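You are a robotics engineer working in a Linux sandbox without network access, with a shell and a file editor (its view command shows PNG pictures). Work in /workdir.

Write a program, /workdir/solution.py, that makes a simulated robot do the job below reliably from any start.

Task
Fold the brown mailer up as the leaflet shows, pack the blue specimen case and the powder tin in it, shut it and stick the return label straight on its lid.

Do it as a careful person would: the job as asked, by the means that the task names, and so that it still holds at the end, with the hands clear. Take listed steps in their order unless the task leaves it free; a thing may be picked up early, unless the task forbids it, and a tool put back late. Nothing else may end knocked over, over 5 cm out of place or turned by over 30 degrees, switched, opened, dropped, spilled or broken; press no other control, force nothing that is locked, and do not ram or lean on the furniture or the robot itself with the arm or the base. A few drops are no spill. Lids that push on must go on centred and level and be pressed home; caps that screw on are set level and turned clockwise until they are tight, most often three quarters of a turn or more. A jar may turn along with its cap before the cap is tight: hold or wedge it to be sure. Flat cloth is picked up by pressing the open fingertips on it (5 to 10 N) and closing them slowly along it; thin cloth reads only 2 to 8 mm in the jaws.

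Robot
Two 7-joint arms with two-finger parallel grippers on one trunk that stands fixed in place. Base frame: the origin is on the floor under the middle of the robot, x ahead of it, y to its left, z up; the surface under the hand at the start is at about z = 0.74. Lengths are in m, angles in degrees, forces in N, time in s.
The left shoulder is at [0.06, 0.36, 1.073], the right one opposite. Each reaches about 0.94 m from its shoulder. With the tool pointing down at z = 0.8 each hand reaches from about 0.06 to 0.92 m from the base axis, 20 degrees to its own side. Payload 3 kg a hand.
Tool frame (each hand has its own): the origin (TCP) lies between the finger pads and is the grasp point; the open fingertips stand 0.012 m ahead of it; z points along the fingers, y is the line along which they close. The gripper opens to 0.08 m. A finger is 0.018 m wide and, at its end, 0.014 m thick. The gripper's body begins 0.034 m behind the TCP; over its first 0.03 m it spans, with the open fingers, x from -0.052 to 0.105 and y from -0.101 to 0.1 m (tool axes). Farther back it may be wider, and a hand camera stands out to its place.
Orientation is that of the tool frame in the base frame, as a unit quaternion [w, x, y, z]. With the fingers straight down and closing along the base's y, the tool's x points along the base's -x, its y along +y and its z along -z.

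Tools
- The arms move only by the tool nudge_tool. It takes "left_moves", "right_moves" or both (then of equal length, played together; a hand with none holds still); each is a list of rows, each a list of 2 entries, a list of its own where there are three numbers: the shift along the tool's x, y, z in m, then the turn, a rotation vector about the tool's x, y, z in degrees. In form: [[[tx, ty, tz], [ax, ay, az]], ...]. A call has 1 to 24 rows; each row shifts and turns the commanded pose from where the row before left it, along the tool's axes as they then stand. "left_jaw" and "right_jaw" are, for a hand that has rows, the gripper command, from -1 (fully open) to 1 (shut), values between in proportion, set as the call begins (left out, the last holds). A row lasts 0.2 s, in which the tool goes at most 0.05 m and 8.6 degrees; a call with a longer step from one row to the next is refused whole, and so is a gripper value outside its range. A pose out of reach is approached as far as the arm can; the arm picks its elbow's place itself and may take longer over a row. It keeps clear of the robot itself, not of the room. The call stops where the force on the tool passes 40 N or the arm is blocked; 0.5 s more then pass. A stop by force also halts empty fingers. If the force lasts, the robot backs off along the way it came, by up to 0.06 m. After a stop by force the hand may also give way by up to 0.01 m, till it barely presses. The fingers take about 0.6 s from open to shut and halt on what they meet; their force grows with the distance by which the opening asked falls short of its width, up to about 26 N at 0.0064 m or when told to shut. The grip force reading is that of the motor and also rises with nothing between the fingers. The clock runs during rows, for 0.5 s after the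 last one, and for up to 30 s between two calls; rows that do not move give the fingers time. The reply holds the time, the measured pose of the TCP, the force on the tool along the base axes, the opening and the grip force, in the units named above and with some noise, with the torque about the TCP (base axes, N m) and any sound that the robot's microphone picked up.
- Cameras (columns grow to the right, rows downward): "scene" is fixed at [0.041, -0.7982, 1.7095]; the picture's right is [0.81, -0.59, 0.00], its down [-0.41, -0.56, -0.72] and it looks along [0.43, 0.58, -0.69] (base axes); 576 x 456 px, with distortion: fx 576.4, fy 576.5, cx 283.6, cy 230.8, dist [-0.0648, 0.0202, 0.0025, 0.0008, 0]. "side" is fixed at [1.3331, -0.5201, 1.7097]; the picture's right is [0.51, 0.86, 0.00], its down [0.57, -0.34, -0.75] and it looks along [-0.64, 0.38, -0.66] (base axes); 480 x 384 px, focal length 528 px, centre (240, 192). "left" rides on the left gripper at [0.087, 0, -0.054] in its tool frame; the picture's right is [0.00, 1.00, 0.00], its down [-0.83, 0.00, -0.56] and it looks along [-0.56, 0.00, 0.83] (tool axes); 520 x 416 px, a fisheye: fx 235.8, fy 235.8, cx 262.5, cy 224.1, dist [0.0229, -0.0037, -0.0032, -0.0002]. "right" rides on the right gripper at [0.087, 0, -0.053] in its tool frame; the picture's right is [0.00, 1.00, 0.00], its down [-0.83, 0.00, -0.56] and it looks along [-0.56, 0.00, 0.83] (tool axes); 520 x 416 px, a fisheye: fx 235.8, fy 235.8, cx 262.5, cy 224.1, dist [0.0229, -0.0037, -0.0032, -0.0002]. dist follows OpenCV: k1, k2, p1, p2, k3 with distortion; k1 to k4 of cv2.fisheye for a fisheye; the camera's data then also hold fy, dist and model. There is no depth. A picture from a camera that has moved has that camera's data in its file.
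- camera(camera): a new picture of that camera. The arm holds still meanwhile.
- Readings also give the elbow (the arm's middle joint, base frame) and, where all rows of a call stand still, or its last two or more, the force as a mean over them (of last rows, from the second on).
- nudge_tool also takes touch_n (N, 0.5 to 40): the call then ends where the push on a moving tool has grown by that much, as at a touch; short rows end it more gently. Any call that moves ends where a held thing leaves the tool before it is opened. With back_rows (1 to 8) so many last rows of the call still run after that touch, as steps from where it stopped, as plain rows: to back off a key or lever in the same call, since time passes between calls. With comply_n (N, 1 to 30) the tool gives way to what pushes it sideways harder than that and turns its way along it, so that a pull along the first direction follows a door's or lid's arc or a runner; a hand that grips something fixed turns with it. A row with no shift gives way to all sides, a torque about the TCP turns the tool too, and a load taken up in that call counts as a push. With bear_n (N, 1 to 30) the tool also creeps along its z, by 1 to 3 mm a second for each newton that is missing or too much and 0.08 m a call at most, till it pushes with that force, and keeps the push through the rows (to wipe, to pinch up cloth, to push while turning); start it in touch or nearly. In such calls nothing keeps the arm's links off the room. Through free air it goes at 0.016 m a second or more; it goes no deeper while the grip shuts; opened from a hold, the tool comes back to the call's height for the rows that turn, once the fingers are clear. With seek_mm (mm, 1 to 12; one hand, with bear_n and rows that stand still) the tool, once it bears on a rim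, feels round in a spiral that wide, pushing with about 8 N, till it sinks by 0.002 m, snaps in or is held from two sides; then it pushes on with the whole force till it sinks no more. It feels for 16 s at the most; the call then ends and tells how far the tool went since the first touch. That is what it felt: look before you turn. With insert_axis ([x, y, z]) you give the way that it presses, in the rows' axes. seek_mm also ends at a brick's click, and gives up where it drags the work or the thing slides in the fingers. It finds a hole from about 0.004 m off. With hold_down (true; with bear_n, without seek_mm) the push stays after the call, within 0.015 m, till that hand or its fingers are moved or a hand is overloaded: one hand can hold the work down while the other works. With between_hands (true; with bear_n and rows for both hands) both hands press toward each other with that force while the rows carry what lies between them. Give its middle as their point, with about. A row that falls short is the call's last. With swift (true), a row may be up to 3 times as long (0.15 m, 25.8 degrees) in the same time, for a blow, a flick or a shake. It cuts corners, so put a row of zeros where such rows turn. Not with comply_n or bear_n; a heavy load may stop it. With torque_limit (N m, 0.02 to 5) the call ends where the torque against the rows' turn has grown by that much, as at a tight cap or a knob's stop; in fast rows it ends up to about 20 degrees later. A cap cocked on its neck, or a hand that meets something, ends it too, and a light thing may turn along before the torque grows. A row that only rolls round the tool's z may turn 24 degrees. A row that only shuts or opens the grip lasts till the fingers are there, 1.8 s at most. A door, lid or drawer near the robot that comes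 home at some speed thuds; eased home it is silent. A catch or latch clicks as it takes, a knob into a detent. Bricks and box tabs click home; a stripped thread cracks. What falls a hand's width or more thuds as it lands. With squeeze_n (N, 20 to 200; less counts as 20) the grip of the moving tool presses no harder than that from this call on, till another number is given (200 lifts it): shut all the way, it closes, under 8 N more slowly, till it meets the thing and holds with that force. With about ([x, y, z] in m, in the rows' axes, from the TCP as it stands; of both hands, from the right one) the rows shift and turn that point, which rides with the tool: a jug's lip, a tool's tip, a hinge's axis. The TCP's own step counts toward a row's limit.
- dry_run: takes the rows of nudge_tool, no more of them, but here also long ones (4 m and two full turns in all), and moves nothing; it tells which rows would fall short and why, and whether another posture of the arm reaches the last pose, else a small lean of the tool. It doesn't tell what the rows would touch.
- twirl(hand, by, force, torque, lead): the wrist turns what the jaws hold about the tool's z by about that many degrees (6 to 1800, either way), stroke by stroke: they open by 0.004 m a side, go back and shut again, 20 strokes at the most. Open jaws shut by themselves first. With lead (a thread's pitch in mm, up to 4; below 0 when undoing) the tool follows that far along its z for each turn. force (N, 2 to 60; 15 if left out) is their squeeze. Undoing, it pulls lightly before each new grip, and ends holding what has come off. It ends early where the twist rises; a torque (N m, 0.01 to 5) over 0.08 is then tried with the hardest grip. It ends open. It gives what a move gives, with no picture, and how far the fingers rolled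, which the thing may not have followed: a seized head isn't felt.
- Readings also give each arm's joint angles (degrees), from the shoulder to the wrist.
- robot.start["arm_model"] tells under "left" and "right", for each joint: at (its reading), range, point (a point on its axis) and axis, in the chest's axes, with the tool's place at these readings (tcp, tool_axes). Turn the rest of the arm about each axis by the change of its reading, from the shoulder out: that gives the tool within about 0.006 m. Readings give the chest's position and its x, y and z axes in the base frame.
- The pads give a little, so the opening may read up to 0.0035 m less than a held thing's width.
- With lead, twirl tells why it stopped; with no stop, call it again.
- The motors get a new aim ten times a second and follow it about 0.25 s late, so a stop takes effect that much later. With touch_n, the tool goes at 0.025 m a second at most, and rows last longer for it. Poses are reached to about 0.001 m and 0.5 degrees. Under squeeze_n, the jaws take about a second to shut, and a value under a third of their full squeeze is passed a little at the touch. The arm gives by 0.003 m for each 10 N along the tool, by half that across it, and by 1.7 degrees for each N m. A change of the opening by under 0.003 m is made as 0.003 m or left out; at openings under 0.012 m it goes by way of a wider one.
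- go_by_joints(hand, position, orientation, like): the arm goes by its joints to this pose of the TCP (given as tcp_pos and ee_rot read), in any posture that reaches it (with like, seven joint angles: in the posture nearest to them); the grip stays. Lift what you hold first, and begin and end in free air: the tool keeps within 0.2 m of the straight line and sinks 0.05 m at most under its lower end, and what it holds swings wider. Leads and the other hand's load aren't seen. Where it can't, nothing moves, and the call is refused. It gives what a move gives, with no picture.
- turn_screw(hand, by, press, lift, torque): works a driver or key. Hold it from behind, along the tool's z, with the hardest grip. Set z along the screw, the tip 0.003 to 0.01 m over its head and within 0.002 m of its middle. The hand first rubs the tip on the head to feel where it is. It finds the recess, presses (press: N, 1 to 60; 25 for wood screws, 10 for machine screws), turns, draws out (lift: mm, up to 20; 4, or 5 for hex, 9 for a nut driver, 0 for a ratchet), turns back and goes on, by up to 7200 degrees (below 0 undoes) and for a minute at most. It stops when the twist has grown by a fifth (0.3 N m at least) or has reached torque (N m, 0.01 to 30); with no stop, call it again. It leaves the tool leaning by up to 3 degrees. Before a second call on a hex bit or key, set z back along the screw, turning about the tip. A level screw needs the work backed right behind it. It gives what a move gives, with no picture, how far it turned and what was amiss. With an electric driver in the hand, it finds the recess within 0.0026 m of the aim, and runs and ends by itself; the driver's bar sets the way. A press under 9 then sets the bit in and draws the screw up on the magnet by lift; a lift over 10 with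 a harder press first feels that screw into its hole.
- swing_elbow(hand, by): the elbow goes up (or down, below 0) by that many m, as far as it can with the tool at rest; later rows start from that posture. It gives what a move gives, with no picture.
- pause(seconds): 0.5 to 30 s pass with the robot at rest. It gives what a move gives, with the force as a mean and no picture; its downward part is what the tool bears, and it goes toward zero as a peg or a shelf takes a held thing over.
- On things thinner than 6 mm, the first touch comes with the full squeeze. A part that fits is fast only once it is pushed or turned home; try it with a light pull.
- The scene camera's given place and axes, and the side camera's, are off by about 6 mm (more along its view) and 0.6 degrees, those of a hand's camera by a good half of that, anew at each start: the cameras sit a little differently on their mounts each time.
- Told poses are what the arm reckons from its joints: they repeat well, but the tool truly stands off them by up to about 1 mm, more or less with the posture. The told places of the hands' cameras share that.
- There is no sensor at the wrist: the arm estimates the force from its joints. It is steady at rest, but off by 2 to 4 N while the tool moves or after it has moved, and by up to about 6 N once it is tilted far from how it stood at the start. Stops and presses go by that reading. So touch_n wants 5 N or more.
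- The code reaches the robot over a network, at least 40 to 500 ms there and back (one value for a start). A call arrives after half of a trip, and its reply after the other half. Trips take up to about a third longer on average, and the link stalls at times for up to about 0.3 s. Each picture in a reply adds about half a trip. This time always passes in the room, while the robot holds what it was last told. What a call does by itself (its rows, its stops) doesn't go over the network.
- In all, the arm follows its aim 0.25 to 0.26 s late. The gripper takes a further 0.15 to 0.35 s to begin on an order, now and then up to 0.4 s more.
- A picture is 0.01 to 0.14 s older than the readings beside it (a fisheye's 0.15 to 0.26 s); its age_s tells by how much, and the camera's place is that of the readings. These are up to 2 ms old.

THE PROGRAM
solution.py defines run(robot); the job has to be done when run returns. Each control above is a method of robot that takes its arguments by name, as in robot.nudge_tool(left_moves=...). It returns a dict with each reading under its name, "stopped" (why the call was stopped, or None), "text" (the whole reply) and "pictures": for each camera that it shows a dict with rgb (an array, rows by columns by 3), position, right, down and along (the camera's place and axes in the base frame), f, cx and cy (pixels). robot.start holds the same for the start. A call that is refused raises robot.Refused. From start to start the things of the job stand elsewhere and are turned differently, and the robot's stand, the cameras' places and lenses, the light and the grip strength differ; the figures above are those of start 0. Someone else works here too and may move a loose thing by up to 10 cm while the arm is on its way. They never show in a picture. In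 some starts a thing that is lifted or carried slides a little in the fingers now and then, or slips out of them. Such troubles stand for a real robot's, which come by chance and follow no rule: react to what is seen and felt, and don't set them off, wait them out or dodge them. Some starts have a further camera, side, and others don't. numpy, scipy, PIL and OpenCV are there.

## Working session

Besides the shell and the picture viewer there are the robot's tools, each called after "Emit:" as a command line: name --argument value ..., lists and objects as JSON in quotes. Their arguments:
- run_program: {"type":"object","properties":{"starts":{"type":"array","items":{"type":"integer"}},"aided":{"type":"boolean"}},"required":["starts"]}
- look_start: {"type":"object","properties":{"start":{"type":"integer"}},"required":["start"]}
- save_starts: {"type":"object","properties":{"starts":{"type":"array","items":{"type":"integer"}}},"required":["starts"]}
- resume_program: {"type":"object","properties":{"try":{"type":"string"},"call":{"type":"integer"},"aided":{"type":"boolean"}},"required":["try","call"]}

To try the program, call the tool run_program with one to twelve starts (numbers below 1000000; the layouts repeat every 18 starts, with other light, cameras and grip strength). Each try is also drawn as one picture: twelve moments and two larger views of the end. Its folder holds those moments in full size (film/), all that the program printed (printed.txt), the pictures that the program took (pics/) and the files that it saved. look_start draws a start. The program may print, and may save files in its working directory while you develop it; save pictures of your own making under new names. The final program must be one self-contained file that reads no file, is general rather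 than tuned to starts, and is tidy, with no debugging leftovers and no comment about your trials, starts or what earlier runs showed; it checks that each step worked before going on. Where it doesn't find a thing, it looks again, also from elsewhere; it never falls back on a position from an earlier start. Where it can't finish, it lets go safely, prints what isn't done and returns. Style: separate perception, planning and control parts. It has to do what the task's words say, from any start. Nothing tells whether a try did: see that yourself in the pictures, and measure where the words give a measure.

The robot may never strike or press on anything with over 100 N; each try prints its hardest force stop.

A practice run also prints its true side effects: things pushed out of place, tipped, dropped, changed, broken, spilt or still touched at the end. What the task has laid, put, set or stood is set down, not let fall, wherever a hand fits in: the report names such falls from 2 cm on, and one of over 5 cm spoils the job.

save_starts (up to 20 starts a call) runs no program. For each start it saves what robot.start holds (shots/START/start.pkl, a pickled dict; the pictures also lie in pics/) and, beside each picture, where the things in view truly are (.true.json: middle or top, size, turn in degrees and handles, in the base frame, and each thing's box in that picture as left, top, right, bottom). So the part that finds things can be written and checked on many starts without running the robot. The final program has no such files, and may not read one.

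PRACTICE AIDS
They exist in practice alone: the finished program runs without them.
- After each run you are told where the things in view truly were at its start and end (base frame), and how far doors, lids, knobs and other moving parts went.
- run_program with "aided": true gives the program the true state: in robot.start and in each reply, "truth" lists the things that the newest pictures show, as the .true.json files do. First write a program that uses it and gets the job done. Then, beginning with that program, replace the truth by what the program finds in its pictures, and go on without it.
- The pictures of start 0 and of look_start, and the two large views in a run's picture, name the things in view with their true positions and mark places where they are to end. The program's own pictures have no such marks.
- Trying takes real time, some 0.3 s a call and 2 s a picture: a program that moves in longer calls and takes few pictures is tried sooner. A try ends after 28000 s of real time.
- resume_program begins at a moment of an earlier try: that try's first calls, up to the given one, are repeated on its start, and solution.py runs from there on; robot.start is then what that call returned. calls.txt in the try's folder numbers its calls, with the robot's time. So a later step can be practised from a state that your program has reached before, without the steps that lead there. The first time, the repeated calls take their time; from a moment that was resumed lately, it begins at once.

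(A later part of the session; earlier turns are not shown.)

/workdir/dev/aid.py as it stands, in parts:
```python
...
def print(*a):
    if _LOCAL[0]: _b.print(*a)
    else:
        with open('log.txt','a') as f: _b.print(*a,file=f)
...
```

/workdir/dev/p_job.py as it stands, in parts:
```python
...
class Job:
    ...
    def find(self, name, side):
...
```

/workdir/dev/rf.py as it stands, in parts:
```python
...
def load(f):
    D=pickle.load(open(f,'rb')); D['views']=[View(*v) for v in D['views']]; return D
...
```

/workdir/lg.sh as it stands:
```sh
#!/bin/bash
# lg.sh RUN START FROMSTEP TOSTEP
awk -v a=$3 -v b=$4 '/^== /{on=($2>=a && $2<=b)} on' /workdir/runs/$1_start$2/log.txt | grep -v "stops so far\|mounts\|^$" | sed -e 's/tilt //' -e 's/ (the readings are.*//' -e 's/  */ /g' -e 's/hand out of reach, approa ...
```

Emit:
run_program --starts '[2,5,6,9,11]' --aided true

```text
start 2: the program ran to its end; ended at 810 s after 457 calls; force stops 1, the hardest at 40 N; side effects: none; picture: runs/049_start2/film.png
truly, at the start (base frame, m): brown mailer middle [0.579, 0.091, 0.742], turned -131.0 degrees; blue specimen case middle [0.536, 0.357, 0.749], turned -88.0 degrees; brown mailer inside top [0.582, 0.089, 0.743], turned -131.0 degrees; powder tin middle [0.662, 0.394, 0.749], turned -84.0 degrees; return label middle [0.563, -0.264, 0.816], turned -92.0 degrees; label feeder middle [0.606, -0.266, 0.777], turned -92.0 degrees; brown mailer right back ear middle [0.571, -0.043, 0.742], turned to -0.0 degrees (shut 90.0, open 0.0); brown mailer right lid wing middle [0.638, -0.092, 0.742], turned to 0.0 degrees (shut 90.0, open 0.0); brown mailer right inner wall middle [0.456, -0.052, 0.742], turned to 0.0 degrees (shut 90.0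, open 0.0); brown mailer right wall top middle [0.478, -0.026, 0.742], turned to 0.0 degrees (shut 90.0, open 0.0); brown mailer right outer wall middle [0.501, 0.0, 0.742], turned to -0.0 degrees (shut 90.0, open 0.0); brown mailer left front ear middle [0.587, 0.226, 0.742], turned to -0.0 degrees (shut 90.0, open 0.0); brown mailer back wall middle [0.642, 0.037, 0.742], turned to -0.0 degrees (shut 90.0, open 0.0); brown mailer lid middle [0.704, -0.016, 0.742], turned to 0.0 degrees (shut 90.0, open 0.0); brown mailer front wall middle [0.516, 0.145, 0.742], turned to -0.0 degrees (shut 90.0, open 0.0); brown mailer right front ear middle [0.447, 0.063, 0.742], turned to -0.0 degrees (shut 90.0, open 0.0)
truly, at the end (base frame, m): brown mailer middle [0.455, 0.062, 0.741], turned -94.0 degrees; blue specimen case middle [0.46, 0.089, 0.752], turned -4.0 degrees; brown mailer inside top [0.459, 0.062, 0.743], turned -94.0 degrees; powder tin middle [0.448, 0.036, 0.752], turned -88.0 degrees; return label middle [0.453, 0.064, 0.804], turned -96.0 degrees; label feeder middle [0.605, -0.266, 0.777], turned -92.0 degrees; brown mailer right wall top middle [0.449, -0.023, 0.804], turned to 93.7 degrees (shut 90.0, open 0.0); brown mailer left wall top middle [0.462, 0.147, 0.804], turned to 91.0 degrees (shut 90.0, open 0.0); brown mailer right back ear middle [0.477, -0.025, 0.771], turned to 89.5 degrees (shut 90.0, open 0.0); brown mailer left back ear middle [0.49, 0.145, 0.771], turned to 89.5 degrees (shut 90.0, open 0.0); brown mailer right outer wall middle [0.448, -0.026, 0.773], turned to 89.6 degrees (shut 90.0, open 0.0); brown mailer left outer wall middle [0.462, 0.151, 0.773], turned to 89.6 degrees (shut 90.0, open 0.0); brown mailer right inner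 wall middle [0.449, -0.019, 0.773], turned to 85.6 degrees (shut 90.0, open 0.0); brown mailer left inner wall middle [0.461, 0.144, 0.774], turned to 88.4 degrees (shut 90.0, open 0.0); brown mailer right lid wing middle [0.451, -0.009, 0.78], turned to 103.3 degrees (shut 90.0, open 0.0); brown mailer left lid wing middle [0.462, 0.136, 0.779], turned to 98.3 degrees (shut 90.0, open 0.0)
truly, parts that move: brown mailer right back ear turns from 90 (shut) to 0 (open) degrees: -0 at the start, -0 to 154.3 on the way, 89.5 at the end; brown mailer right lid wing turns from 90 (shut) to 0 (open) degrees: 0 at the start, -0.1 to 172 on the way, 103.3 at the end; brown mailer right inner wall turns from 90 (shut) to 0 (open) degrees: 0 at the start, 0 to 109 on the way, 85.6 at the end; brown mailer right wall top turns from 90 (shut) to 0 (open) degrees: 0 at the start, 0 to 99 on the way, 93.7 at the end; brown mailer right outer wall turns from 90 (shut) to 0 (open) degrees: -0 at the start, -3 to 90.5 on the way, 89.6 at the end; brown mailer left front ear turns from 90 (shut) to 0 (open) degrees: -0 at the start, -1.1 to 148.8 on the way, 89.4 at the end; brown mailer back wall turns from 90 (shut) to 0 (open) degrees: -0 at the start, -0 to 129.1 on the way, 91.1 at the end; brown mailer lid turns from 90 (shut) to 0 (open) degrees: 0 at the start, -3.2 to 91.5 on the way, 91.5 at the end

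start 5: the program ran to its end; ended at 793 s after 466 calls; force stops 1, the hardest at 51 N; side effects: none; picture: runs/049_start5/film.png
truly, at the start (base frame, m): brown mailer middle [0.512, -0.076, 0.741], turned -64.0 degrees; blue specimen case middle [0.513, 0.238, 0.749], turned -57.0 degrees; brown mailer inside top [0.516, -0.074, 0.743], turned -64.0 degrees; powder tin middle [0.636, 0.304, 0.749], turned -111.0 degrees; return label middle [0.549, -0.37, 0.816], turned -94.0 degrees; brown mailer right wall top middle [0.579, -0.216, 0.741], turned to -0.0 degrees (shut 90.0, open 0.0); brown mailer right inner wall middle [0.594, -0.246, 0.741], turned to -0.0 degrees (shut 90.0, open 0.0); brown mailer right outer wall middle [0.564, -0.184, 0.741], turned to -0.0 degrees (shut 90.0, open 0.0); brown mailer right back ear middle [0.632, -0.138, 0.741], turned to 0.0 degrees (shut 90.0, open 0.0); label feeder middle [0.592, -0.373, 0.777], turned -94.0 degrees; brown mailer right front ear middle [0.485, -0.208, 0.741], turned to -0.0 degrees (shut 90.0, open 0.0); brown mailer left inner wall middle [0.431, 0.094, 0.741], turned to -0.0 degrees (shut 90.0, open 0.0); brown mailer right lid wing middle [0.704, -0.095, 0.741], turned to 0.0 degrees (shut 90.0, open 0.0); brown mailer left wall top middle [0.445, 0.064, 0.741], turned to -0.0 degrees (shut 90.0, open 0.0); brown mailer back wall middle [0.587, -0.04, 0.741], turned to -0.0 degrees (shut 90.0, open 0.0); brown mailer left back ear middle [0.539, 0.056, 0.741], turned to 0.0 degrees (shut 90.0, open 0.0)
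truly, at the end (base frame, m): brown mailer middle [0.46, -0.051, 0.741], turned -92.0 degrees; blue specimen case middle [0.463, -0.025, 0.752], turned -1.0 degrees; powder tin middle [0.448, -0.078, 0.752], turned -112.0 degrees; return label middle [0.456, -0.05, 0.804], turned -92.0 degrees; label feeder middle [0.592, -0.373, 0.777], turned -94.0 degrees; brown mailer right wall top middle [0.456, -0.137, 0.805], turned to 89.4 degrees (shut 90.0, open 0.0); brown mailer left wall top middle [0.463, 0.034, 0.804], turned to 93.6 degrees (shut 90.0, open 0.0); brown mailer left back ear middle [0.491, 0.033, 0.771], turned to 89.5 degrees (shut 90.0, open 0.0); brown mailer right outer wall middle [0.456, -0.14, 0.773], turned to 89.6 degrees (shut 90.0, open 0.0); brown mailer left outer wall middle [0.463, 0.037, 0.773], turned to 89.6 degrees (shut 90.0, open 0.0); brown mailer right inner wall middle [0.457, -0.133, 0.774], turned to 89.9 degrees (shut 90.0, open 0.0); brown mailer left inner wall middle [0.463, 0.03, 0.773], turned to 85.7 degrees (shut 90.0, open 0.0); brown mailer right lid wing middle [0.458, -0.123, 0.78], turned to 103.3 degrees (shut 90.0, open 0.0); brown mailer left lid wing middle [0.464, 0.022, 0.779], turned to 98.5 degrees (shut 90.0, open 0.0); brown mailer left front ear middle [0.434, 0.035, 0.772], turned to 89.4 degrees (shut 90.0, open 0.0); brown mailer lid middle [0.46, -0.051, 0.802], turned to 91.5 degrees (shut 90.0, open 0.0)
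truly, parts that move: brown mailer right wall top turns from 90 (shut) to 0 (open) degrees: -0 at the start, -0 to 90.2 on the way, 89.4 at the end; brown mailer right inner wall turns from 90 (shut) to 0 (open) degrees: -0 at the start, -0 to 125.4 on the way, 89.9 at the end; brown mailer right outer wall turns from 90 (shut) to 0 (open) degrees: -0 at the start, -3 to 90.5 on the way, 89.6 at the end; brown mailer right back ear turns from 90 (shut) to 0 (open) degrees: 0 at the start, 0 to 156.5 on the way, 89.5 at the end; brown mailer right front ear turns from 90 (shut) to 0 (open) degrees: -0 at the start, -0 to 147.9 on the way, 89.4 at the end; brown mailer left inner wall turns from 90 (shut) to 0 (open) degrees: -0 at the start, -0 to 110.1 on the way, 85.7 at the end; brown mailer right lid wing turns from 90 (shut) to 0 (open) degrees: 0 at the start, 0 to 172 on the way, 103.3 at the end; brown mailer left wall top turns from 90 (shut) to 0 (open) degrees: -0 at the start, -0.2 to 99.5 on the way, 93.6 at the end

start 6: the program ran to its end; ended at 883 s after 459 calls; force stops 0; side effects: none; picture: runs/049_start6/film.png
truly, at the start (base frame, m): brown mailer middle [0.563, 0.092, 0.741], turned -93.0 degrees; blue specimen case middle [0.526, 0.421, 0.749], turned -94.0 degrees; brown mailer inside top [0.567, 0.092, 0.743], turned -93.0 degrees; powder tin middle [0.701, 0.422, 0.749], turned -114.0 degrees; return label middle [0.601, -0.215, 0.816], turned -95.0 degrees; brown mailer right front ear middle [0.477, -0.012, 0.741], turned to -0.0 degrees (shut 90.0, open 0.0); brown mailer right wall top middle [0.556, -0.063, 0.741], turned to -0.0 degrees (shut 90.0, open 0.0); brown mailer right inner wall middle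 [0.555, -0.097, 0.741], turned to -0.0 degrees (shut 90.0, open 0.0); brown mailer right outer wall middle [0.558, -0.028, 0.741], turned to -0.0 degrees (shut 90.0, open 0.0); brown mailer front wall middle [0.481, 0.096, 0.741], turned to 0.0 degrees (shut 90.0, open 0.0); brown mailer right back ear middle [0.64, -0.019, 0.741], turned to 0.0 degrees (shut 90.0, open 0.0); label feeder middle [0.644, -0.219, 0.777], turned -95.0 degrees; brown mailer left front ear middle [0.487, 0.203, 0.741], turned to -0.0 degrees (shut 90.0, open 0.0); brown mailer back wall middle [0.646, 0.088, 0.741], turned to -0.0 degrees (shut 90.0, open 0.0); brown mailer left inner wall middle [0.572, 0.281, 0.741], turned to -0.0 degrees (shut 90.0, open 0.0); brown mailer left wall top middle [0.57, 0.247, 0.741], turned to -0.0 degrees (shut 90.0, open 0.0)
truly, at the end (base frame, m): brown mailer middle [0.477, 0.124, 0.741], turned -95.0 degrees; blue specimen case middle [0.478, 0.151, 0.752], turned -4.0 degrees; brown mailer inside top [0.481, 0.123, 0.743], turned -95.0 degrees; powder tin middle [0.752, 0.495, 0.749], turned -113.0 degrees; return label middle [0.48, 0.124, 0.804], turned -95.0 degrees; label feeder middle [0.644, -0.219, 0.777], turned -95.0 degrees; brown mailer left wall top middle [0.484, 0.208, 0.804], turned to 93.4 degrees (shut 90.0, open 0.0); brown mailer right wall top middle [0.47, 0.039, 0.804], turned to 90.6 degrees (shut 90.0, open 0.0); brown mailer left back ear middle [0.512, 0.206, 0.771], turned to 89.5 degrees (shut 90.0, open 0.0); brown mailer right back ear middle [0.498, 0.036, 0.771], turned to 89.5 degrees (shut 90.0, open 0.0); brown mailer left outer wall middle [0.484, 0.212, 0.773], turned to 89.6 degrees (shut 90.0, open 0.0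); brown mailer right outer wall middle [0.47, 0.035, 0.773], turned to 89.6 degrees (shut 90.0, open 0.0); brown mailer left inner wall middle [0.483, 0.205, 0.773], turned to 85.9 degrees (shut 90.0, open 0.0); brown mailer left lid wing middle [0.484, 0.197, 0.779], turned to 98.9 degrees (shut 90.0, open 0.0); brown mailer right inner wall middle [0.47, 0.042, 0.774], turned to 88.8 degrees (shut 90.0, open 0.0); brown mailer right lid wing middle [0.472, 0.052, 0.78], turned to 103.2 degrees (shut 90.0, open 0.0)
truly, parts that move: brown mailer right front ear turns from 90 (shut) to 0 (open) degrees: -0 at the start, -0.1 to 150.9 on the way, 89.4 at the end; brown mailer right wall top turns from 90 (shut) to 0 (open) degrees: -0 at the start, -0.1 to 95 on the way, 90.6 at the end; brown mailer right inner wall turns from 90 (shut) to 0 (open) degrees: -0 at the start, -0 to 110.4 on the way, 88.8 at the end; brown mailer right outer wall turns from 90 (shut) to 0 (open) degrees: -0 at the start, -2.9 to 90.5 on the way, 89.6 at the end; brown mailer front wall turns from 90 (shut) to 0 (open) degrees: 0 at the start, -45.6 to 134.1 on the way, 89.2 at the end; brown mailer right back ear turns from 90 (shut) to 0 (open) degrees: 0 at the start, 0 to 154.7 on the way, 89.5 at the end; brown mailer left front ear turns from 90 (shut) to 0 (open) degrees: -0 at the start, -0 to 149.9 on the way, 89.4 at the end; brown mailer back wall turns from 90 (shut) to 0 (open) degrees: -0 at the start, -0 to 129.6 on the way, 91.2 at the end

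start 9: the program ran to its end; ended at 800 s after 457 calls; force stops 0; side effects: none; picture: runs/049_start9/film.png
truly, at the start (base frame, m): brown mailer middle [0.563, 0.151, 0.741], turned -118.0 degrees; blue specimen case middle [0.544, 0.389, 0.749], turned -95.0 degrees; brown mailer inside top [0.567, 0.149, 0.743], turned -118.0 degrees; powder tin middle [0.702, 0.395, 0.749], turned -60.0 degrees; return label middle [0.624, -0.185, 0.816], turned -120.0 degrees; brown mailer left front ear middle [0.543, 0.284, 0.741], turned to -0.0 degrees (shut 90.0, open 0.0); brown mailer front wall middle [0.49, 0.19, 0.741], turned to 0.0 degrees (shut 90.0, open 0.0); brown mailer right inner wall middle [0.474, -0.015, 0.741], turned to -0.0 degrees (shut 90.0, open 0.0); brown mailer right wall top middle [0.49, 0.015, 0.741], turned to -0.0 degrees (shut 90.0, open 0.0); brown mailer right outer wall middle [0.506, 0.045, 0.741], turned to -0.0 degrees (shut 90.0, open 0.0); brown mailer left outer wall middle [0.62, 0.256, 0.741], turned to -0.0 degrees (shut 90.0, open 0.0); brown mailer left wall top middle [0.637, 0.287, 0.741], turned to -0.0 degrees (shut 90.0, open 0.0); brown mailer right front ear middle [0.44, 0.095, 0.741], turned to -0.0 degrees (shut 90.0, open 0.0); brown mailer right back ear middle [0.584, 0.017, 0.741], turned to 0.0 degrees (shut 90.0, open 0.0); brown mailer left inner wall middle [0.653, 0.317, 0.741], turned to -0.0 degrees (shut 90.0, open 0.0); brown mailer right lid wing middle [0.66, -0.015, 0.741], turned to 0.0 degrees (shut 90.0, open 0.0)
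truly, at the end (base frame, m): brown mailer middle [0.471, 0.119, 0.741], turned -94.0 degrees; blue specimen case middle [0.474, 0.147, 0.752], turned -3.0 degrees; brown mailer inside top [0.475, 0.119, 0.743], turned -94.0 degrees; powder tin middle [0.459, 0.094, 0.752], turned -64.0 degrees; return label middle [0.475, 0.119, 0.804], turned -95.0 degrees; label feeder middle [0.662, -0.206, 0.777], turned -120.0 degrees; brown mailer left wall top middle [0.477, 0.204, 0.804], turned to 93.2 degrees (shut 90.0, open 0.0); brown mailer right wall top middle [0.465, 0.034, 0.804], turned to 93.4 degrees (shut 90.0, open 0.0); brown mailer left back ear middle [0.505, 0.202, 0.771], turned to 89.5 degrees (shut 90.0, open 0.0); brown mailer right back ear middle [0.494, 0.032, 0.771], turned to 89.5 degrees (shut 90.0, open 0.0); brown mailer left outer wall middle [0.477, 0.208, 0.773], turned to 89.6 degrees (shut 90.0, open 0.0); brown mailer left inner wall middle [0.477, 0.2, 0.773], turned to 86.1 degrees (shut 90.0, open 0.0); brown mailer right outer wall middle [0.465, 0.031, 0.773], turned to 89.6 degrees (shut 90.0, open 0.0); brown mailer left lid wing middle [0.478, 0.193, 0.779], turned to 98.7 degrees (shut 90.0, open 0.0); brown mailer right inner wall middle [0.466, 0.038, 0.773], turned to 86.0 degrees (shut 90.0, open 0.0); brown mailer right lid wing middle [0.468, 0.048, 0.78], turned to 103.2 degrees (shut 90.0, open 0.0)
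truly, parts that move: brown mailer left front ear turns from 90 (shut) to 0 (open) degrees: -0 at the start, -0 to 149.2 on the way, 89.4 at the end; brown mailer front wall turns from 90 (shut) to 0 (open) degrees: 0 at the start, -45.9 to 134 on the way, 89.3 at the end; brown mailer right inner wall turns from 90 (shut) to 0 (open) degrees: -0 at the start, -0 to 109.7 on the way, 86 at the end; brown mailer right wall top turns from 90 (shut) to 0 (open) degrees: -0 at the start, -0 to 97.2 on the way, 93.4 at the end; brown mailer right outer wall turns from 90 (shut) to 0 (open) degrees: -0 at the start, -3.2 to 90.5 on the way, 89.6 at the end; brown mailer left outer wall turns from 90 (shut) to 0 (open) degrees: -0 at the start, -3.1 to 90.4 on the way, 89.6 at the end; brown mailer left wall top turns from 90 (shut) to 0 (open) degrees: -0 at the start, -0.2 to 98.7 on the way, 93.2 at the end; brown mailer right front ear turns from 90 (shut) to 0 (open) degrees: -0 at the start, -0 to 153.5 on the way, 89.4 at the end

start 11: the program ran to its end; ended at 248 s after 129 calls; force stops 1, the hardest at 82 N; side effects: parcel label feed is still touched; picture: runs/049_start11/film.png
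truly, at the start (base frame, m): brown mailer middle [0.587, -0.006, 0.741], turned -110.0 degrees; blue specimen case middle [0.643, 0.397, 0.749], turned -63.0 degrees; brown mailer inside top [0.591, -0.008, 0.743], turned -110.0 degrees; powder tin middle [0.749, 0.349, 0.749], turned -127.0 degrees; return label middle [0.67, -0.256, 0.816], turned -96.0 degrees; brown mailer right back ear middle [0.627, -0.135, 0.741], turned to 0.0 degrees (shut 90.0, open 0.0); brown mailer right outer wall middle [0.546, -0.119, 0.741], turned to -0.0 degrees (shut 90.0, open 0.0); brown mailer right wall top middle [0.534, -0.152, 0.741], turned to -0.0 degrees (shut 90.0, open 0.0); brown mailer right inner wall middle [0.522, -0.184, 0.741], turned to -0.0 degrees (shut 90.0, open 0.0); brown mailer left inner wall middle [0.651, 0.171, 0.741], turned to -0.0 degrees (shut 90.0, open 0.0); brown mailer right lid wing middle [0.707, -0.156, 0.741], turned to 0.0 degrees (shut 90.0, open 0.0); label feeder middle [0.713, -0.261, 0.777], turned -96.0 degrees; brown mailer back wall middle [0.665, -0.035, 0.741], turned to -0.0 degrees (shut 90.0, open 0.0); brown mailer right front ear middle [0.473, -0.079, 0.741], turned to -0.0 degrees (shut 90.0, open 0.0); brown mailer left wall top middle [0.64, 0.139, 0.741], turned to -0.0 degrees (shut 90.0, open 0.0); brown mailer lid middle [0.741, -0.062, 0.741], turned to -0.0 degrees (shut 90.0, open 0.0)
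truly, at the end (base frame, m): brown mailer middle [0.6, 0.115, 0.741], turned -41.0 degrees; blue specimen case middle [0.643, 0.397, 0.749], turned -63.0 degrees; brown mailer inside top [0.603, 0.118, 0.743], turned -41.0 degrees; powder tin middle [0.749, 0.349, 0.749], turned -127.0 degrees; return label middle [0.672, -0.254, 0.816], turned -98.0 degrees; brown mailer front wall middle [0.552, 0.06, 0.764], turned to 47.3 degrees (shut 90.0, open 0.0); brown mailer left front ear middle [0.472, 0.132, 0.763], turned to -1.3 degrees (shut 90.0, open 0.0); brown mailer back wall middle [0.641, 0.161, 0.771], turned to 70.3 degrees (shut 90.0, open 0.0); brown mailer left outer wall middle [0.51, 0.194, 0.742], turned to 0.0 degrees (shut 90.0, open 0.0); brown mailer right front ear middle [0.633, -0.011, 0.763], turned to -1.4 degrees (shut 90.0, open 0.0); brown mailer left back ear middle [0.555, 0.218, 0.775], turned to 41.2 degrees (shut 90.0, open 0.0); brown mailer left wall top middle [0.484, 0.217, 0.742], turned to 0.1 degrees (shut 90.0, open 0.0); brown mailer lid middle [0.66, 0.182, 0.848], turned to -0.0 degrees (shut 90.0, open 0.0); label feeder middle [0.715, -0.26, 0.777], turned -98.0 degrees; brown mailer right outer wall middle [0.69, 0.035, 0.742], turned to 0.0 degrees (shut 90.0, open 0.0); brown mailer right inner wall middle [0.742, -0.01, 0.742], turned to 0.0 degrees (shut 90.0, open 0.0)
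truly, parts that move: brown mailer right back ear turns from 90 (shut) to 0 (open) degrees: 0 at the start, 0 to 0.1 on the way, 0 at the end; brown mailer right outer wall turns from 90 (shut) to 0 (open) degrees: -0 at the start, -3 to 0.6 on the way, 0 at the end; brown mailer right wall top turns from 90 (shut) to 0 (open) degrees: -0 at the start, -0.1 to -0 on the way, -0 at the end; brown mailer right inner wall turns from 90 (shut) to 0 (open) degrees: -0 at the start, -0 to -0 on the way, 0 at the end; brown mailer left inner wall turns from 90 (shut) to 0 (open) degrees: -0 at the start, -0 to 0.3 on the way, 0.1 at the end; brown mailer right lid wing turns from 90 (shut) to 0 (open) degrees: 0 at the start, 0 to 0 on the way, 0 at the end; brown mailer back wall turns from 90 (shut) to 0 (open) degrees: -0 at the start, -0 to 138.2 on the way, 70.3 at the end; brown mailer right front ear turns from 90 (shut) to 0 (open) degrees: -0 at the start, -1.4 to 0.5 on the way, -1.4 at the end
TROUBLE 9 ears(-1) the right hand was stopped in row 13 (right hand): the force on the tool passed its limit at 82 N (t
```

```bash
cd /workdir; cp -r dev dev_old9
./lg.sh 049 11 1 5 150; echo; ./lg.sh 049 6 23 24 200 | sed 's/lwt.*F/F/'; grep -h -B1 -A1 STOP runs/049_start5/log.txt | cut -c1-200
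```

```text
== 1 take_front_wall
 SEEN 2 locate q=0.92 err -0.3 -0.8 -0.2 
drag t59 c37 529 83 -4.9 0 F [0 0 1] [ 2 0 -1] w 80.1 80.1 z 107.8 179.9
 SEEN 3 locate q=0.92 err -0.4 0.1 -0.0 
grip t88 c53 536 83 -4.0 2 fw=28 F [0 2 4] [5 1 1] w 80.1 3.8 z 3.4 21.6
 J [ -1 56 30 91 -37 44 -50] [ 33 37 24 128 -111 60 64]
placed t90 c55 524 84 0.0 0 fw=33 F [0 0 0] [1 0 2] w 80.1 3.2 z 107.6 21.2
== 2 back_wall
 SEEN 4 locate q=0.87 err -0.7 0.6 -0.2 fw=34/33
hold t105 c66 524 84 0.0 0 fw=33 F [-4 3 12] [1 0 0] w 59.5 2.8 z 6.1 21.9
 J [ -17 70 48 73 -42 76 -144] [ 32 35 23 131 -117 58 65]
143 t115 c69 617 85 0.7 140 fw=-44 low=-3 row=-3 bw=138 F [4 1 9] [ 1 -3 13] w 59.8 2.8 z 6.3 106.7
80 t118 c70 568 85 0.3 79 fw=14 bw=79 F [3 1 9] [ 1 -1 7] w 59.8 2.8 z 6.2 140.1
0 t125 c72 525 83 0.3 0 fw=33 bw=66 F [ 0 -1 0] [ 0 -1 3] w 59.8 2.8 z 179.6 21.4
== 3 front_wall
 SEEN 5 locate q=0.85 err -0.3 0.0 -0.0 fw=33/33 bw=66/66 l=-0/-99
hold t139 c82 524 83 0.3 0 fw=33 F [-5 4 16] [ 2 0 -2] w 59.8 2.8 z 3.1 21.6
 J [-23 32 27 137 -45 20 -47] [ 35 35 20 130 -116 57 66]
88 t141 c83 524 83 -0.0 0 fw=85 bw=66 F [-4 3 16] [2 2 1] w 59.8 2.8 z 3.1 39.4
behind t149 c86 525 83 0.3 0 fw=41 bw=66 F [-3 2 16] [1 0 0] w 59.8 0.0 z 3.2 10.9
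143 t158 c89 546 87 6.5 0 fw=111 bw=66 F [ 0 1 15] [-3 2 4] w 59.8 0.0 z 3.1 36.2
free t164 c92 546 87 6.0 0 F [0 1 0] [2 2 0] w 59.8 0.0 z 181.0 180.8
== 4 hold_front(-1)
 SEEN 6 locate q=0.94 err 0.3 -0.8 -0.2 fw=59/-99 bw=66/-99 l=-1/0
holding t176 c100 579 109 19.0 9 fw=39 bw=66 F [ 0 1 -1] [0 1 2] w 59.8 0.0 z 180.4 39.9
== 5 ears(1)
150 t189 c104 580 110 19.9 10 fw=40 bw=66 F [ 2 -1 0] [0 0 1] w 80.1 0.0 z 48.4 39.9
110 t196 c106 571 65 22.6 0 fw=35 lfe=-5 bw=66 F [2 1 4] [-1 0 0] w 80.1 0.0 z 16.0 39.7
ears t198 c107 569 64 22.5 0 fw=38 bw=66 F [ 2 -1 0] [0 0 1] w 80.1 0.0 z 84.5 39.7

== 23 pack('case',29)
 SEEN 12 locate q=0.96 err -0.5 0.6 0.5 fw=88/-99 bw=90/-99 l=-2/-0 lfe=80/89 lbe=90/89 rfe=84/-99 rbe=90/-99 row=87/-99 rwt=90/91 riw=90/-99 low=87/90 lwt=90/91 liw=90/88
 SEEN 13 case err 0.2 -1.4 yaw -93/-94
picked t514 c241 474 114 0.3 0 rwt=91 lbe=89 low=90 rbe=89 F [-2 0 4] [-1 1 -1] w 47.8 39.8 z 8.6 180.5
in t521 c243 474 114 0.3 0 liw=88 fw=89 low=90 lfe=89 F [-1 0 0] [-1 1 1] w 47.8 39.8 z 21.3 180.5 case [ 1. 30. 22.] 0.0 0
packed t527 c245 473 118 -0.0 0 F [-2 0 0] [0 1 0] w 52.8 39.8 z 179.7 180.8 case [ 1. 30. 12.] 0.0 0
== 24 pack('tin',-29)
 SEEN 14 locate q=0.95 err 0.1 0.8 0.2 fw=89/-99 bw=90/-99 l=-2/-0 lfe=79/89 lbe=90/89 rfe=84/-99 rbe=90/-99 row=87/-99 rwt=91/91 riw=90/-99 low=88/90 lwt=90/91 liw=90/88
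 SEEN 15 tin err 1.0 -0.6 yaw 0/-114
picked t546 c256 473 118 0.0 0 rwt=91 rbe=89 row=90 riw=89 rfe=89 lbe=89 F [0 0 1] [-1 2 0] w 0.0 39.8 z 8.9 180.7 case [ 1. 26. 12.] 0.0 0
in t553 c258 473 118 -0.0 0 fw=89 riw=89 row=90 rfe=89 rwt=91 bw=89 rbe=89 liw=88 lfe=89 low=90 F [-1 0 2] [-1 3 1] w 0.0 39.8 z 21.7 180.7 case [ 1. 26. 12.] 0.0 0
packed t559 c260 473 118 -0.0 0 F [-2 1 0] [-1 2 1] w 3.9 39.8 z 180.1 180.8 case [ 1. 26. 12.] 0.0 0
   * nudge stops so far: 1, the hardest at 51 N
   STOP stopped in row 1 (right hand): the force on the tool passed its limit at 51 N (the readings are from after the stop); the commanded pose is now the measured one
   * nudge stops so far: 1, the hardest at 51 N
--
   * nudge stops so far: 1, the hardest at 51 N
   STOP stopped in row 3 (right hand): the held thing left the tool; the commanded pose is now the measured one
   * nudge stops so far: 1, the hardest at 51 N
```

View /workdir/runs/049_start9/film.png

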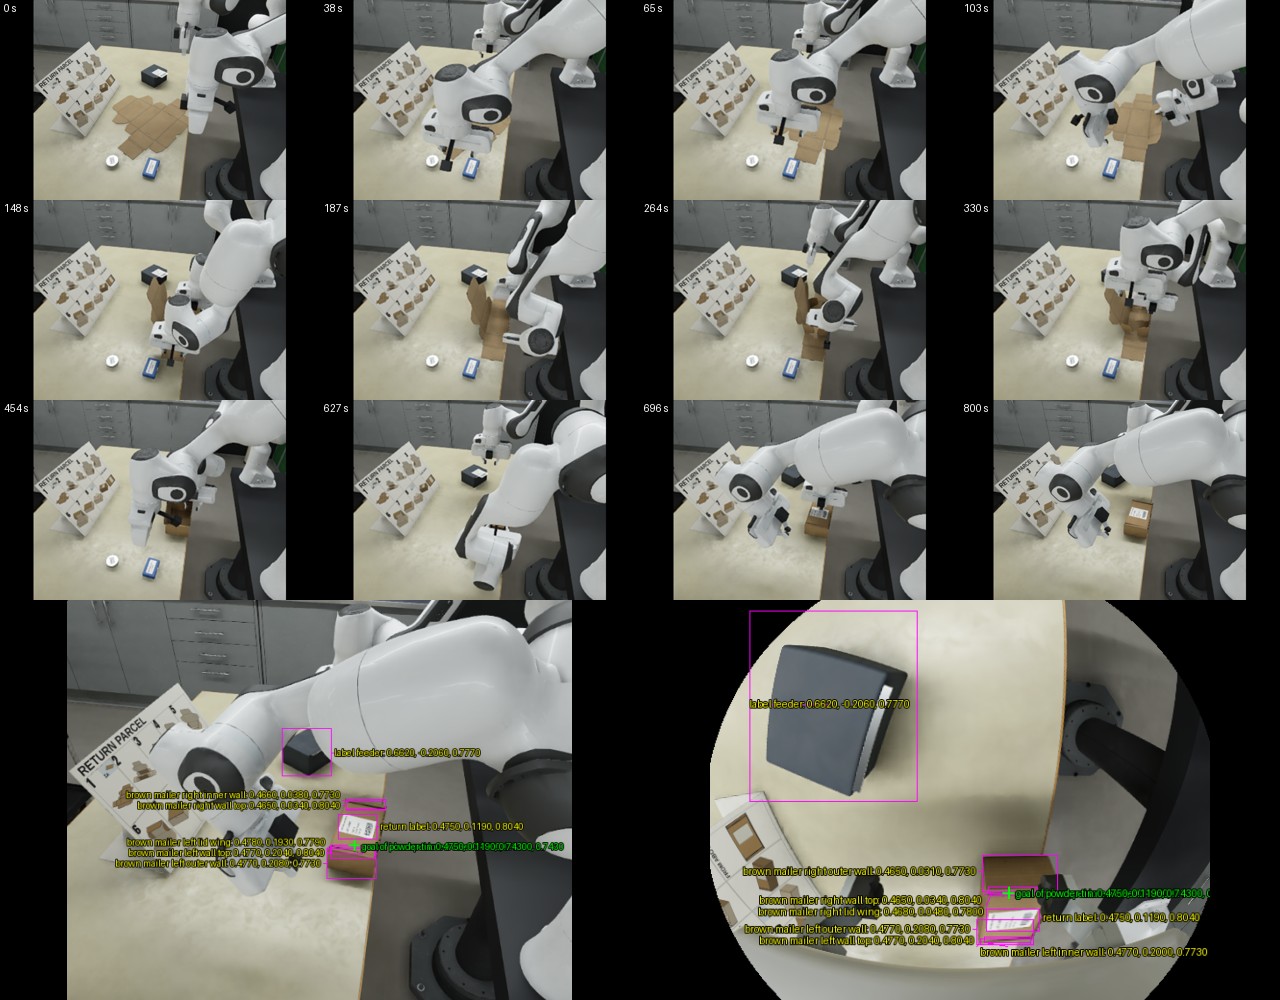

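```bash
cd /workdir; grep -n "STOP\|^==" runs/049_start5/log.txt | grep -B1 STOP | cut -c1-120; for s in 2 5 6 9; do echo "-- $s"; awk '/^== /{on=($2==17||$2==21)} on' runs/049_start$s/log.txt | grep -v "stops so far\|^half\|^over\|^==" | python3 -c "
import sys,re
for l in sys.stdin:
    w=l.split(); print(w[0],*[x for x in w if re.match(r'.(iw|wt)=',x)],l[l.find('F ['):].strip()[:70] if 'F [' in l else l[:60].strip())
"; done
```

```text
69:== 17 roll_side(-1)
76:   STOP stopped in row 1 (right hand): the force on the tool passed its limit at 51 N (the readings are from after th
--
256:== 35 shut
270:   STOP stopped in row 3 (right hand): the held thing left the tool; the commanded pose is now the measured one
-- 2
22 riw=61 rwt=98 F [ 5  2 24] [1 2 0] w 44.1 27.9 z 70.5 24.2
pinch riw=109 rwt=71 F [ 4  3 24] [ 3  0 -1] w 44.3 9.4 z 70.5 27.5
* * nudge heard: click
bear riw=98 rwt=83 F [ 6  1 22] [-7 -9 28] w 44.1 9.5 z 70.5 22.5
palm riw=86 rwt=94 F [ 7  2 22] [-6 -6 30] w 43.9 14.6 z 70.5 19.5
rolled F [ 6  2 23] [1 0 0] w 43.7 23.6 z 70.4 180.1
22 liw=62 lwt=98 rwt=94 riw=85 F [-1 -2  0] [1 0 9] w 28.3 2.9 z 23.0 42.3
pinch liw=110 lwt=70 rwt=94 riw=85 F [-1 -3 -4] [1 1 8] w 9.4 2.9 z 26.6 42.2
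* * nudge heard: click
bear liw=90 lwt=90 rwt=94 riw=85 F [-7  4 31] [2 3 7] w 9.4 2.9 z 19.4 42.0
palm liw=88 lwt=91 rwt=94 riw=85 F [-11   1  29] [4 1 7] w 14.6 2.9 z 19.6 42.0
rolled rwt=94 riw=85 liw=88 F [ 0  2 -2] [2 0 7] w 24.5 2.9 z 180.3 41.9
-- 5
22 riw=125 rwt=32 F [-2  2 26] [0 0 2] w 44.0 28.3 z 70.2 24.6
pinch riw=123 rwt=56 F [-2  3 26] [ 1 -2 -2] w 43.7 9.5 z 70.1 25.2
bear riw=119 rwt=61 F [ 0  2 25] [ -6 -12  30] w 43.7 9.0 z 70.1 22.6
STOP STOP stopped in row 1 (right hand): the force on the tool
palm riw=93 rwt=77 F [-2 -1  5] [-8 -6 32] w 44.8 18.8 z 71.1 20.8
again riw=82 rwt=84 F [-2 -2  5] [-3  3 21] w 44.8 22.1 z 71.2 20.5
pinch riw=112 rwt=68 F [-2  1  6] [-1 -2 -3] w 44.8 9.2 z 71.0 25.1
* * nudge heard: click
bear riw=99 rwt=81 F [1 1 3] [ -6 -10  29] w 44.5 9.5 z 70.8 20.7
palm riw=90 rwt=90 F [-2  1  0] [-8 -2 31] w 44.8 14.3 z 70.4 19.6
rolled F [-2 -1  1] [ 0  0 -2] w 44.8 24.4 z 70.3 180.5
22 liw=58 lwt=99 rwt=90 riw=90 F [ 0 -3  1] [ 3 -2  6] w 28.6 2.8 z 22.7 42.9
pinch liw=110 lwt=69 rwt=90 riw=90 F [ 2  3 -2] [ 1 -4 12] w 9.8 2.8 z 27.2 43.2
* * nudge heard: click
bear liw=90 lwt=90 rwt=90 riw=90 F [-5  9 30] [ 4 -2 10] w 9.5 2.8 z 19.2 42.9
palm liw=86 lwt=94 rwt=90 riw=90 F [-6  6 30] [ 5 -1 10] w 14.6 2.8 z 19.2 42.9
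rolled rwt=90 riw=90 liw=86 F [1 1 0] [ 2 -2 12] w 24.4 2.8 z 180.4 42.7
-- 6
22 riw=63 rwt=95 F [ 1  0 24] [-1  2  0] w 43.4 28.6 z 70.3 24.2
pinch riw=110 rwt=70 F [ 0  1 24] [-1  1  0] w 43.9 9.4 z 70.2 25.6
* * nudge heard: click
bear riw=99 rwt=82 F [ 2  0 22] [-6 -8 29] w 43.2 9.6 z 70.0 20.4
palm riw=89 rwt=90 F [ 3 -1 22] [-10  -6  31] w 42.9 14.3 z 69.9 19.2
rolled F [ 3 -1 22] [-2  1  1] w 42.9 24.4 z 69.9 179.8
22 liw=61 lwt=99 rwt=91 riw=89 F [-1 -2  1] [-1  1  8] w 28.1 3.1 z 22.4 42.9
pinch liw=110 lwt=70 rwt=91 riw=89 F [-3  0 -3] [0 1 8] w 9.4 2.9 z 26.7 43.7
* * nudge heard: click
bear liw=96 lwt=85 rwt=91 riw=89 F [-9  2 30] [2 4 6] w 9.4 2.9 z 20.1 42.8
palm liw=88 lwt=91 rwt=91 riw=89 F [-8  3 30] [3 4 7] w 14.3 2.9 z 19.5 42.8
rolled rwt=91 riw=89 liw=88 F [-1  0  0] [1 3 8] w 24.4 2.9 z 181.3 43.0
-- 9
22 riw=61 rwt=97 F [ 0 -1 22] [1 2 3] w 43.9 28.4 z 70.3 23.8
pinch riw=110 rwt=70 F [-1  1 22] [-1  0  1] w 44.3 9.4 z 70.3 26.6
* * nudge heard: click
bear riw=96 rwt=84 F [ 0 -1 21] [-4 -8 28] w 43.9 9.4 z 70.3 20.3
palm riw=85 rwt=94 F [ 1  0 21] [-6 -7 30] w 43.9 13.7 z 70.3 19.7
rolled F [ 0 -1 21] [ 0  1 -1] w 43.6 23.4 z 70.2 180.0
22 liw=62 lwt=98 riw=86 rwt=94 F [ 0 -2  3] [0 4 7] w 28.4 2.9 z 23.2 41.6
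pinch liw=110 lwt=70 riw=86 rwt=94 F [-1 -1 -1] [0 3 7] w 9.4 2.9 z 26.3 41.9
* * nudge heard: click
bear liw=92 lwt=89 riw=86 rwt=94 F [-8  2 29] [1 5 6] w 9.4 2.9 z 21.0 41.6
palm liw=88 lwt=91 riw=86 rwt=94 F [-6  2 30] [-1  4  7] w 14.4 2.9 z 19.7 41.6
rolled riw=86 rwt=94 liw=88 F [-1  0  0] [-2  3  7] w 24.5 2.9 z 180.1 41.6
```

```bash
cd /workdir; ./lg.sh 049 5 25 41 400 | python3 -c "
import sys,re
for l in sys.stdin:
    l=re.sub(r'\b[lr](fe|be|ow|wt|iw)=\S+ ','',l); l=re.sub(r' (case|r tin) \[.*?\] \S+ \S+','',l); print(l.strip()[:170])
"
```

```text
== 25 locate(1)
SEEN 16 locate q=0.89 err -0.1 1.1 0.9 fw=89/-99 bw=91/-99 l=-3/-0 liw=90/86
== 26 hold_side(1)
pressing t533 c275 457 -54 0.0 0 lw=4 fw=89 bw=89 F [ 0 -1 9] [ 4 -3 -2] w 49.8 39.8 z 74.4 179.3
== 27 wing(-1)
140 t543 c278 457 -54 0.0 0 rw=141 lw=4 F [-1 0 11] [ 3 -1 -4] w 49.8 50.1 z 74.5 120.2
pinched t548 c281 457 -54 0.0 0 rw=172 lw=4 F [-1 0 10] [ 3 -3 -2] w 49.6 6.7 z 74.5 120.2
== 28 leave(1)
left t551 c283 458 -53 -1.0 0 rw=172 bw=90 fw=89 lw=4 F [0 0 1] [ 4 -3 -4] w 49.8 6.7 z 180.5 120.2
== 29 flap
flap t563 c287 459 -53 -1.0 0 rw=172 lw=4 f=124 bw=90 F [ 1 -1 4] [ 3 -2 -3] w 79.8 6.7 z 142.9 120.1
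flap t566 c288 459 -53 -2.0 0 rw=172 f=70 bw=90 fw=89 lw=4 F [ 0 -1 0] [ 4 -4 -3] w 79.8 6.7 z 239.4 120.1
== 30 wing(1)
140 t576 c292 459 -53 -1.0 0 rw=172 lw=138 f=70 F [-1 1 0] [ 5 -2 -2] w 49.8 6.7 z 119.6 119.9
pinched t581 c295 458 -54 1.0 0 rw=172 lw=172 f=70 bw=90 F [-1 0 -1] [ 3 -2 -2] w 6.4 6.7 z 120.5 119.9
== 31 leave(1)
left t585 c297 459 -52 -1.0 0 rw=172 f=70 bw=90 lw=99 fw=90 F [ 0 -1 0] [ 3 -3 -3] w 80.1 6.4 z 181.5 119.9
== 32 locate(1)
SEEN 17 locate q=0.91 err -0.0 0.6 -0.8 fw=90/90 bw=91/90 l=-2/-0 rw=100/172 f=69/70 lw=100/99
== 33 hold_side(1)
pressing t602 c306 460 -52 -2.0 0 rw=172 lw=99 f=70 F [-1 -1 10] [ 4 -3 -3] w 50.4 6.4 z 74.4 119.9
== 34 leave(-1)
left t605 c308 459 -52 -2.0 0 lw=99 fw=90 bw=90 f=70 F [-1 -1 11] [ 5 -2 -3] w 50.1 80.1 z 74.4 179.4
== 35 shut
20/72 t614 c311 459 -52 -2.0 0 f=74 lw=99 l=18 rw=103 fw=90 bw=91 F [-1 -1 10] [ 2 -1 1] w 50.1 44.2 z 74.4 149.7
35/92 t616 c312 459 -52 -2.0 0 f=90 lw=99 l=33 rw=103 fw=90 F [-1 -1 9] [ 2 -2 3] w 50.1 44.2 z 74.4 127.4
45/112 t617 c313 459 -52 -2.0 0 f=112 lw=99 l=43 rw=103 fw=90 F [-1 -1 11] [-2 -2 4] w 50.1 44.5 z 74.4 106.0
58/116 t618 c314 459 -52 -2.0 0 lw=99 f=115 l=55 rw=103 fw=90 F [-1 -1 10] [ 0 -1 6] w 50.1 44.8 z 74.4 90.9
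68/112 t619 c315 459 -52 -2.0 0 lw=99 f=111 l=66 fw=90 rw=103 F [-1 -1 10] [0 0 5] w 50.1 45.1 z 74.4 79.4
STOP stopped in row 3 (right hand): the held thing left the tool; the commanded pose is now the measured one
86 t622 c317 459 -52 -2.0 0 lw=99 l=85 f=95 fw=90 rw=103 F [-1 -1 1] [-1 -2 1] w 50.1 43.7 z 74.6 70.1
90 t626 c319 459 -52 -2.0 0 l=92 lw=99 f=88 fw=89 rw=103 F [-2 -1 1] [-3 -6 11] w 50.1 43.7 z 74.6 62.8
shut t628 c321 459 -52 -2.0 0 lw=98 l=92 f=88 fw=89 bw=91 rw=103 F [-2 -1 0] [ 1 -2 0] w 50.1 44.0 z 74.6 180.6
== 36 leave(1)
left t631 c323 459 -52 -2.3 0 rw=103 lw=98 F [-2 0 0] [ 0 -2 0] w 50.1 44.0 z 182.4 180.5
== 37 locate(1)
SEEN 18 locate q=1.00 err 0.4 1.5 0.2 fw=89/-99 bw=91/-99 l=91/92 rw=100/-99 f=88/-99 lw=100/98
== 38 park(1)
== 39 take_label
SEEN 19 label err 1.3 0.3 yaw -4/-94
grip t651 c336 459 -52 -2.3 0 lw=98 F [ 0 0 -2] [-1 -4 6] w 80.1 0.3 z 179.7 80.8
J [ 13 5 4 135 15 37 -85] [ 4 14 1 151 -138 46 64]
peeled t655 c338 459 -52 -2.3 0 lw=98 F [ 0 -1 -2] [1 0 0] w 80.1 0.3 z 179.7 161.0
== 40 stick_label
SEEN 20 locate q=1.00 err 0.6 1.8 -0.2 fw=90/89 bw=91/91 l=91/92 rw=100/-99 f=88/88 lw=100/98
laid t673 c349 459 -52 -2.0 0 l=91 f=88 fw=89 rw=103 lw=98 bw=91 F [ 1 -3 0] [ 0 -2 -1] w 80.1 0.3 z 129.1 82.2 label [-2. 0. 72.] -92.0 21
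pressed t678 c354 459 -52 -2.0 0 l=92 bw=91 f=88 fw=89 rw=103 lw=98 F [ 0 -1 5] [ 0 -2 -1] w 13.4 0.3 z 71.3 82.1 label [-3. 0. 71.] -92.0 27
back t682 c356 459 -52 -2.0 0 l=92 bw=91 fw=89 f=88 rw=103 lw=98 F [ 0 -2 5] [ 0 -1 1] w 13.4 12.3 z 71.3 95.1 label [-4. 0. 64.] -92.0 3
== 41 rub_label
rubbed t788 c461 460 -51 -2.3 0 rw=103 lw=98 F [ 1 -2 0] [ 2 -1 -2] w 13.7 0.0 z 179.1 180.4 label [-4. 0. 64.] -92.0 3
SEEN 23 locate q=0.97 err 0.5 -1.1 0.3 fw=89/-99 bw=91/-99 l=91/92 rw=100/103 f=88/-99 lw=100/-99
```

```bash
cd /workdir; python3 - <<'E'
import pickle,glob,cv2,numpy as np
F=[]
for s in (2,5):
    for f in sorted(glob.glob('runs/049_start%d/look*.pkl'%s)):
        L=pickle.load(open(f,'rb'))
        if L['tag'] in('held','laid') or f==sorted(glob.glob('runs/049_start%d/look*.pkl'%s))[-1]:
            F.append(L['views'][-1][0]['rgb'][:,:,::-1]); t=L['things'].get('return label'); print(f,L['tag'],t and (t['centre'],t['yaw'],t['tilt'],t['foot_top_z']))
cv2.imwrite('v/a.png',cv2.resize(np.vstack([np.hstack(F[:3]),np.hstack(F[3:])]),None,fx=.8,fy=.8,interpolation=cv2.INTER_AREA))
E
```

```text
runs/049_start2/look21.pkl held ([0.473, 0.062, 0.854], -95.0, 57, [0.82, 0.888])
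runs/049_start2/look22.pkl laid ([0.455, 0.064, 0.811], -95.0, 20, [0.797, 0.825])
runs/049_start2/look23.pkl locate ([0.453, 0.064, 0.804], -96.0, 3, [0.802, 0.806])
runs/049_start5/look21.pkl held ([0.477, -0.051, 0.856], -93.0, 57, [0.823, 0.89])
runs/049_start5/look22.pkl laid ([0.458, -0.05, 0.812], -92.0, 21, [0.797, 0.827])
runs/049_start5/look23.pkl locate ([0.456, -0.05, 0.804], -92.0, 3, [0.802, 0.806])
```

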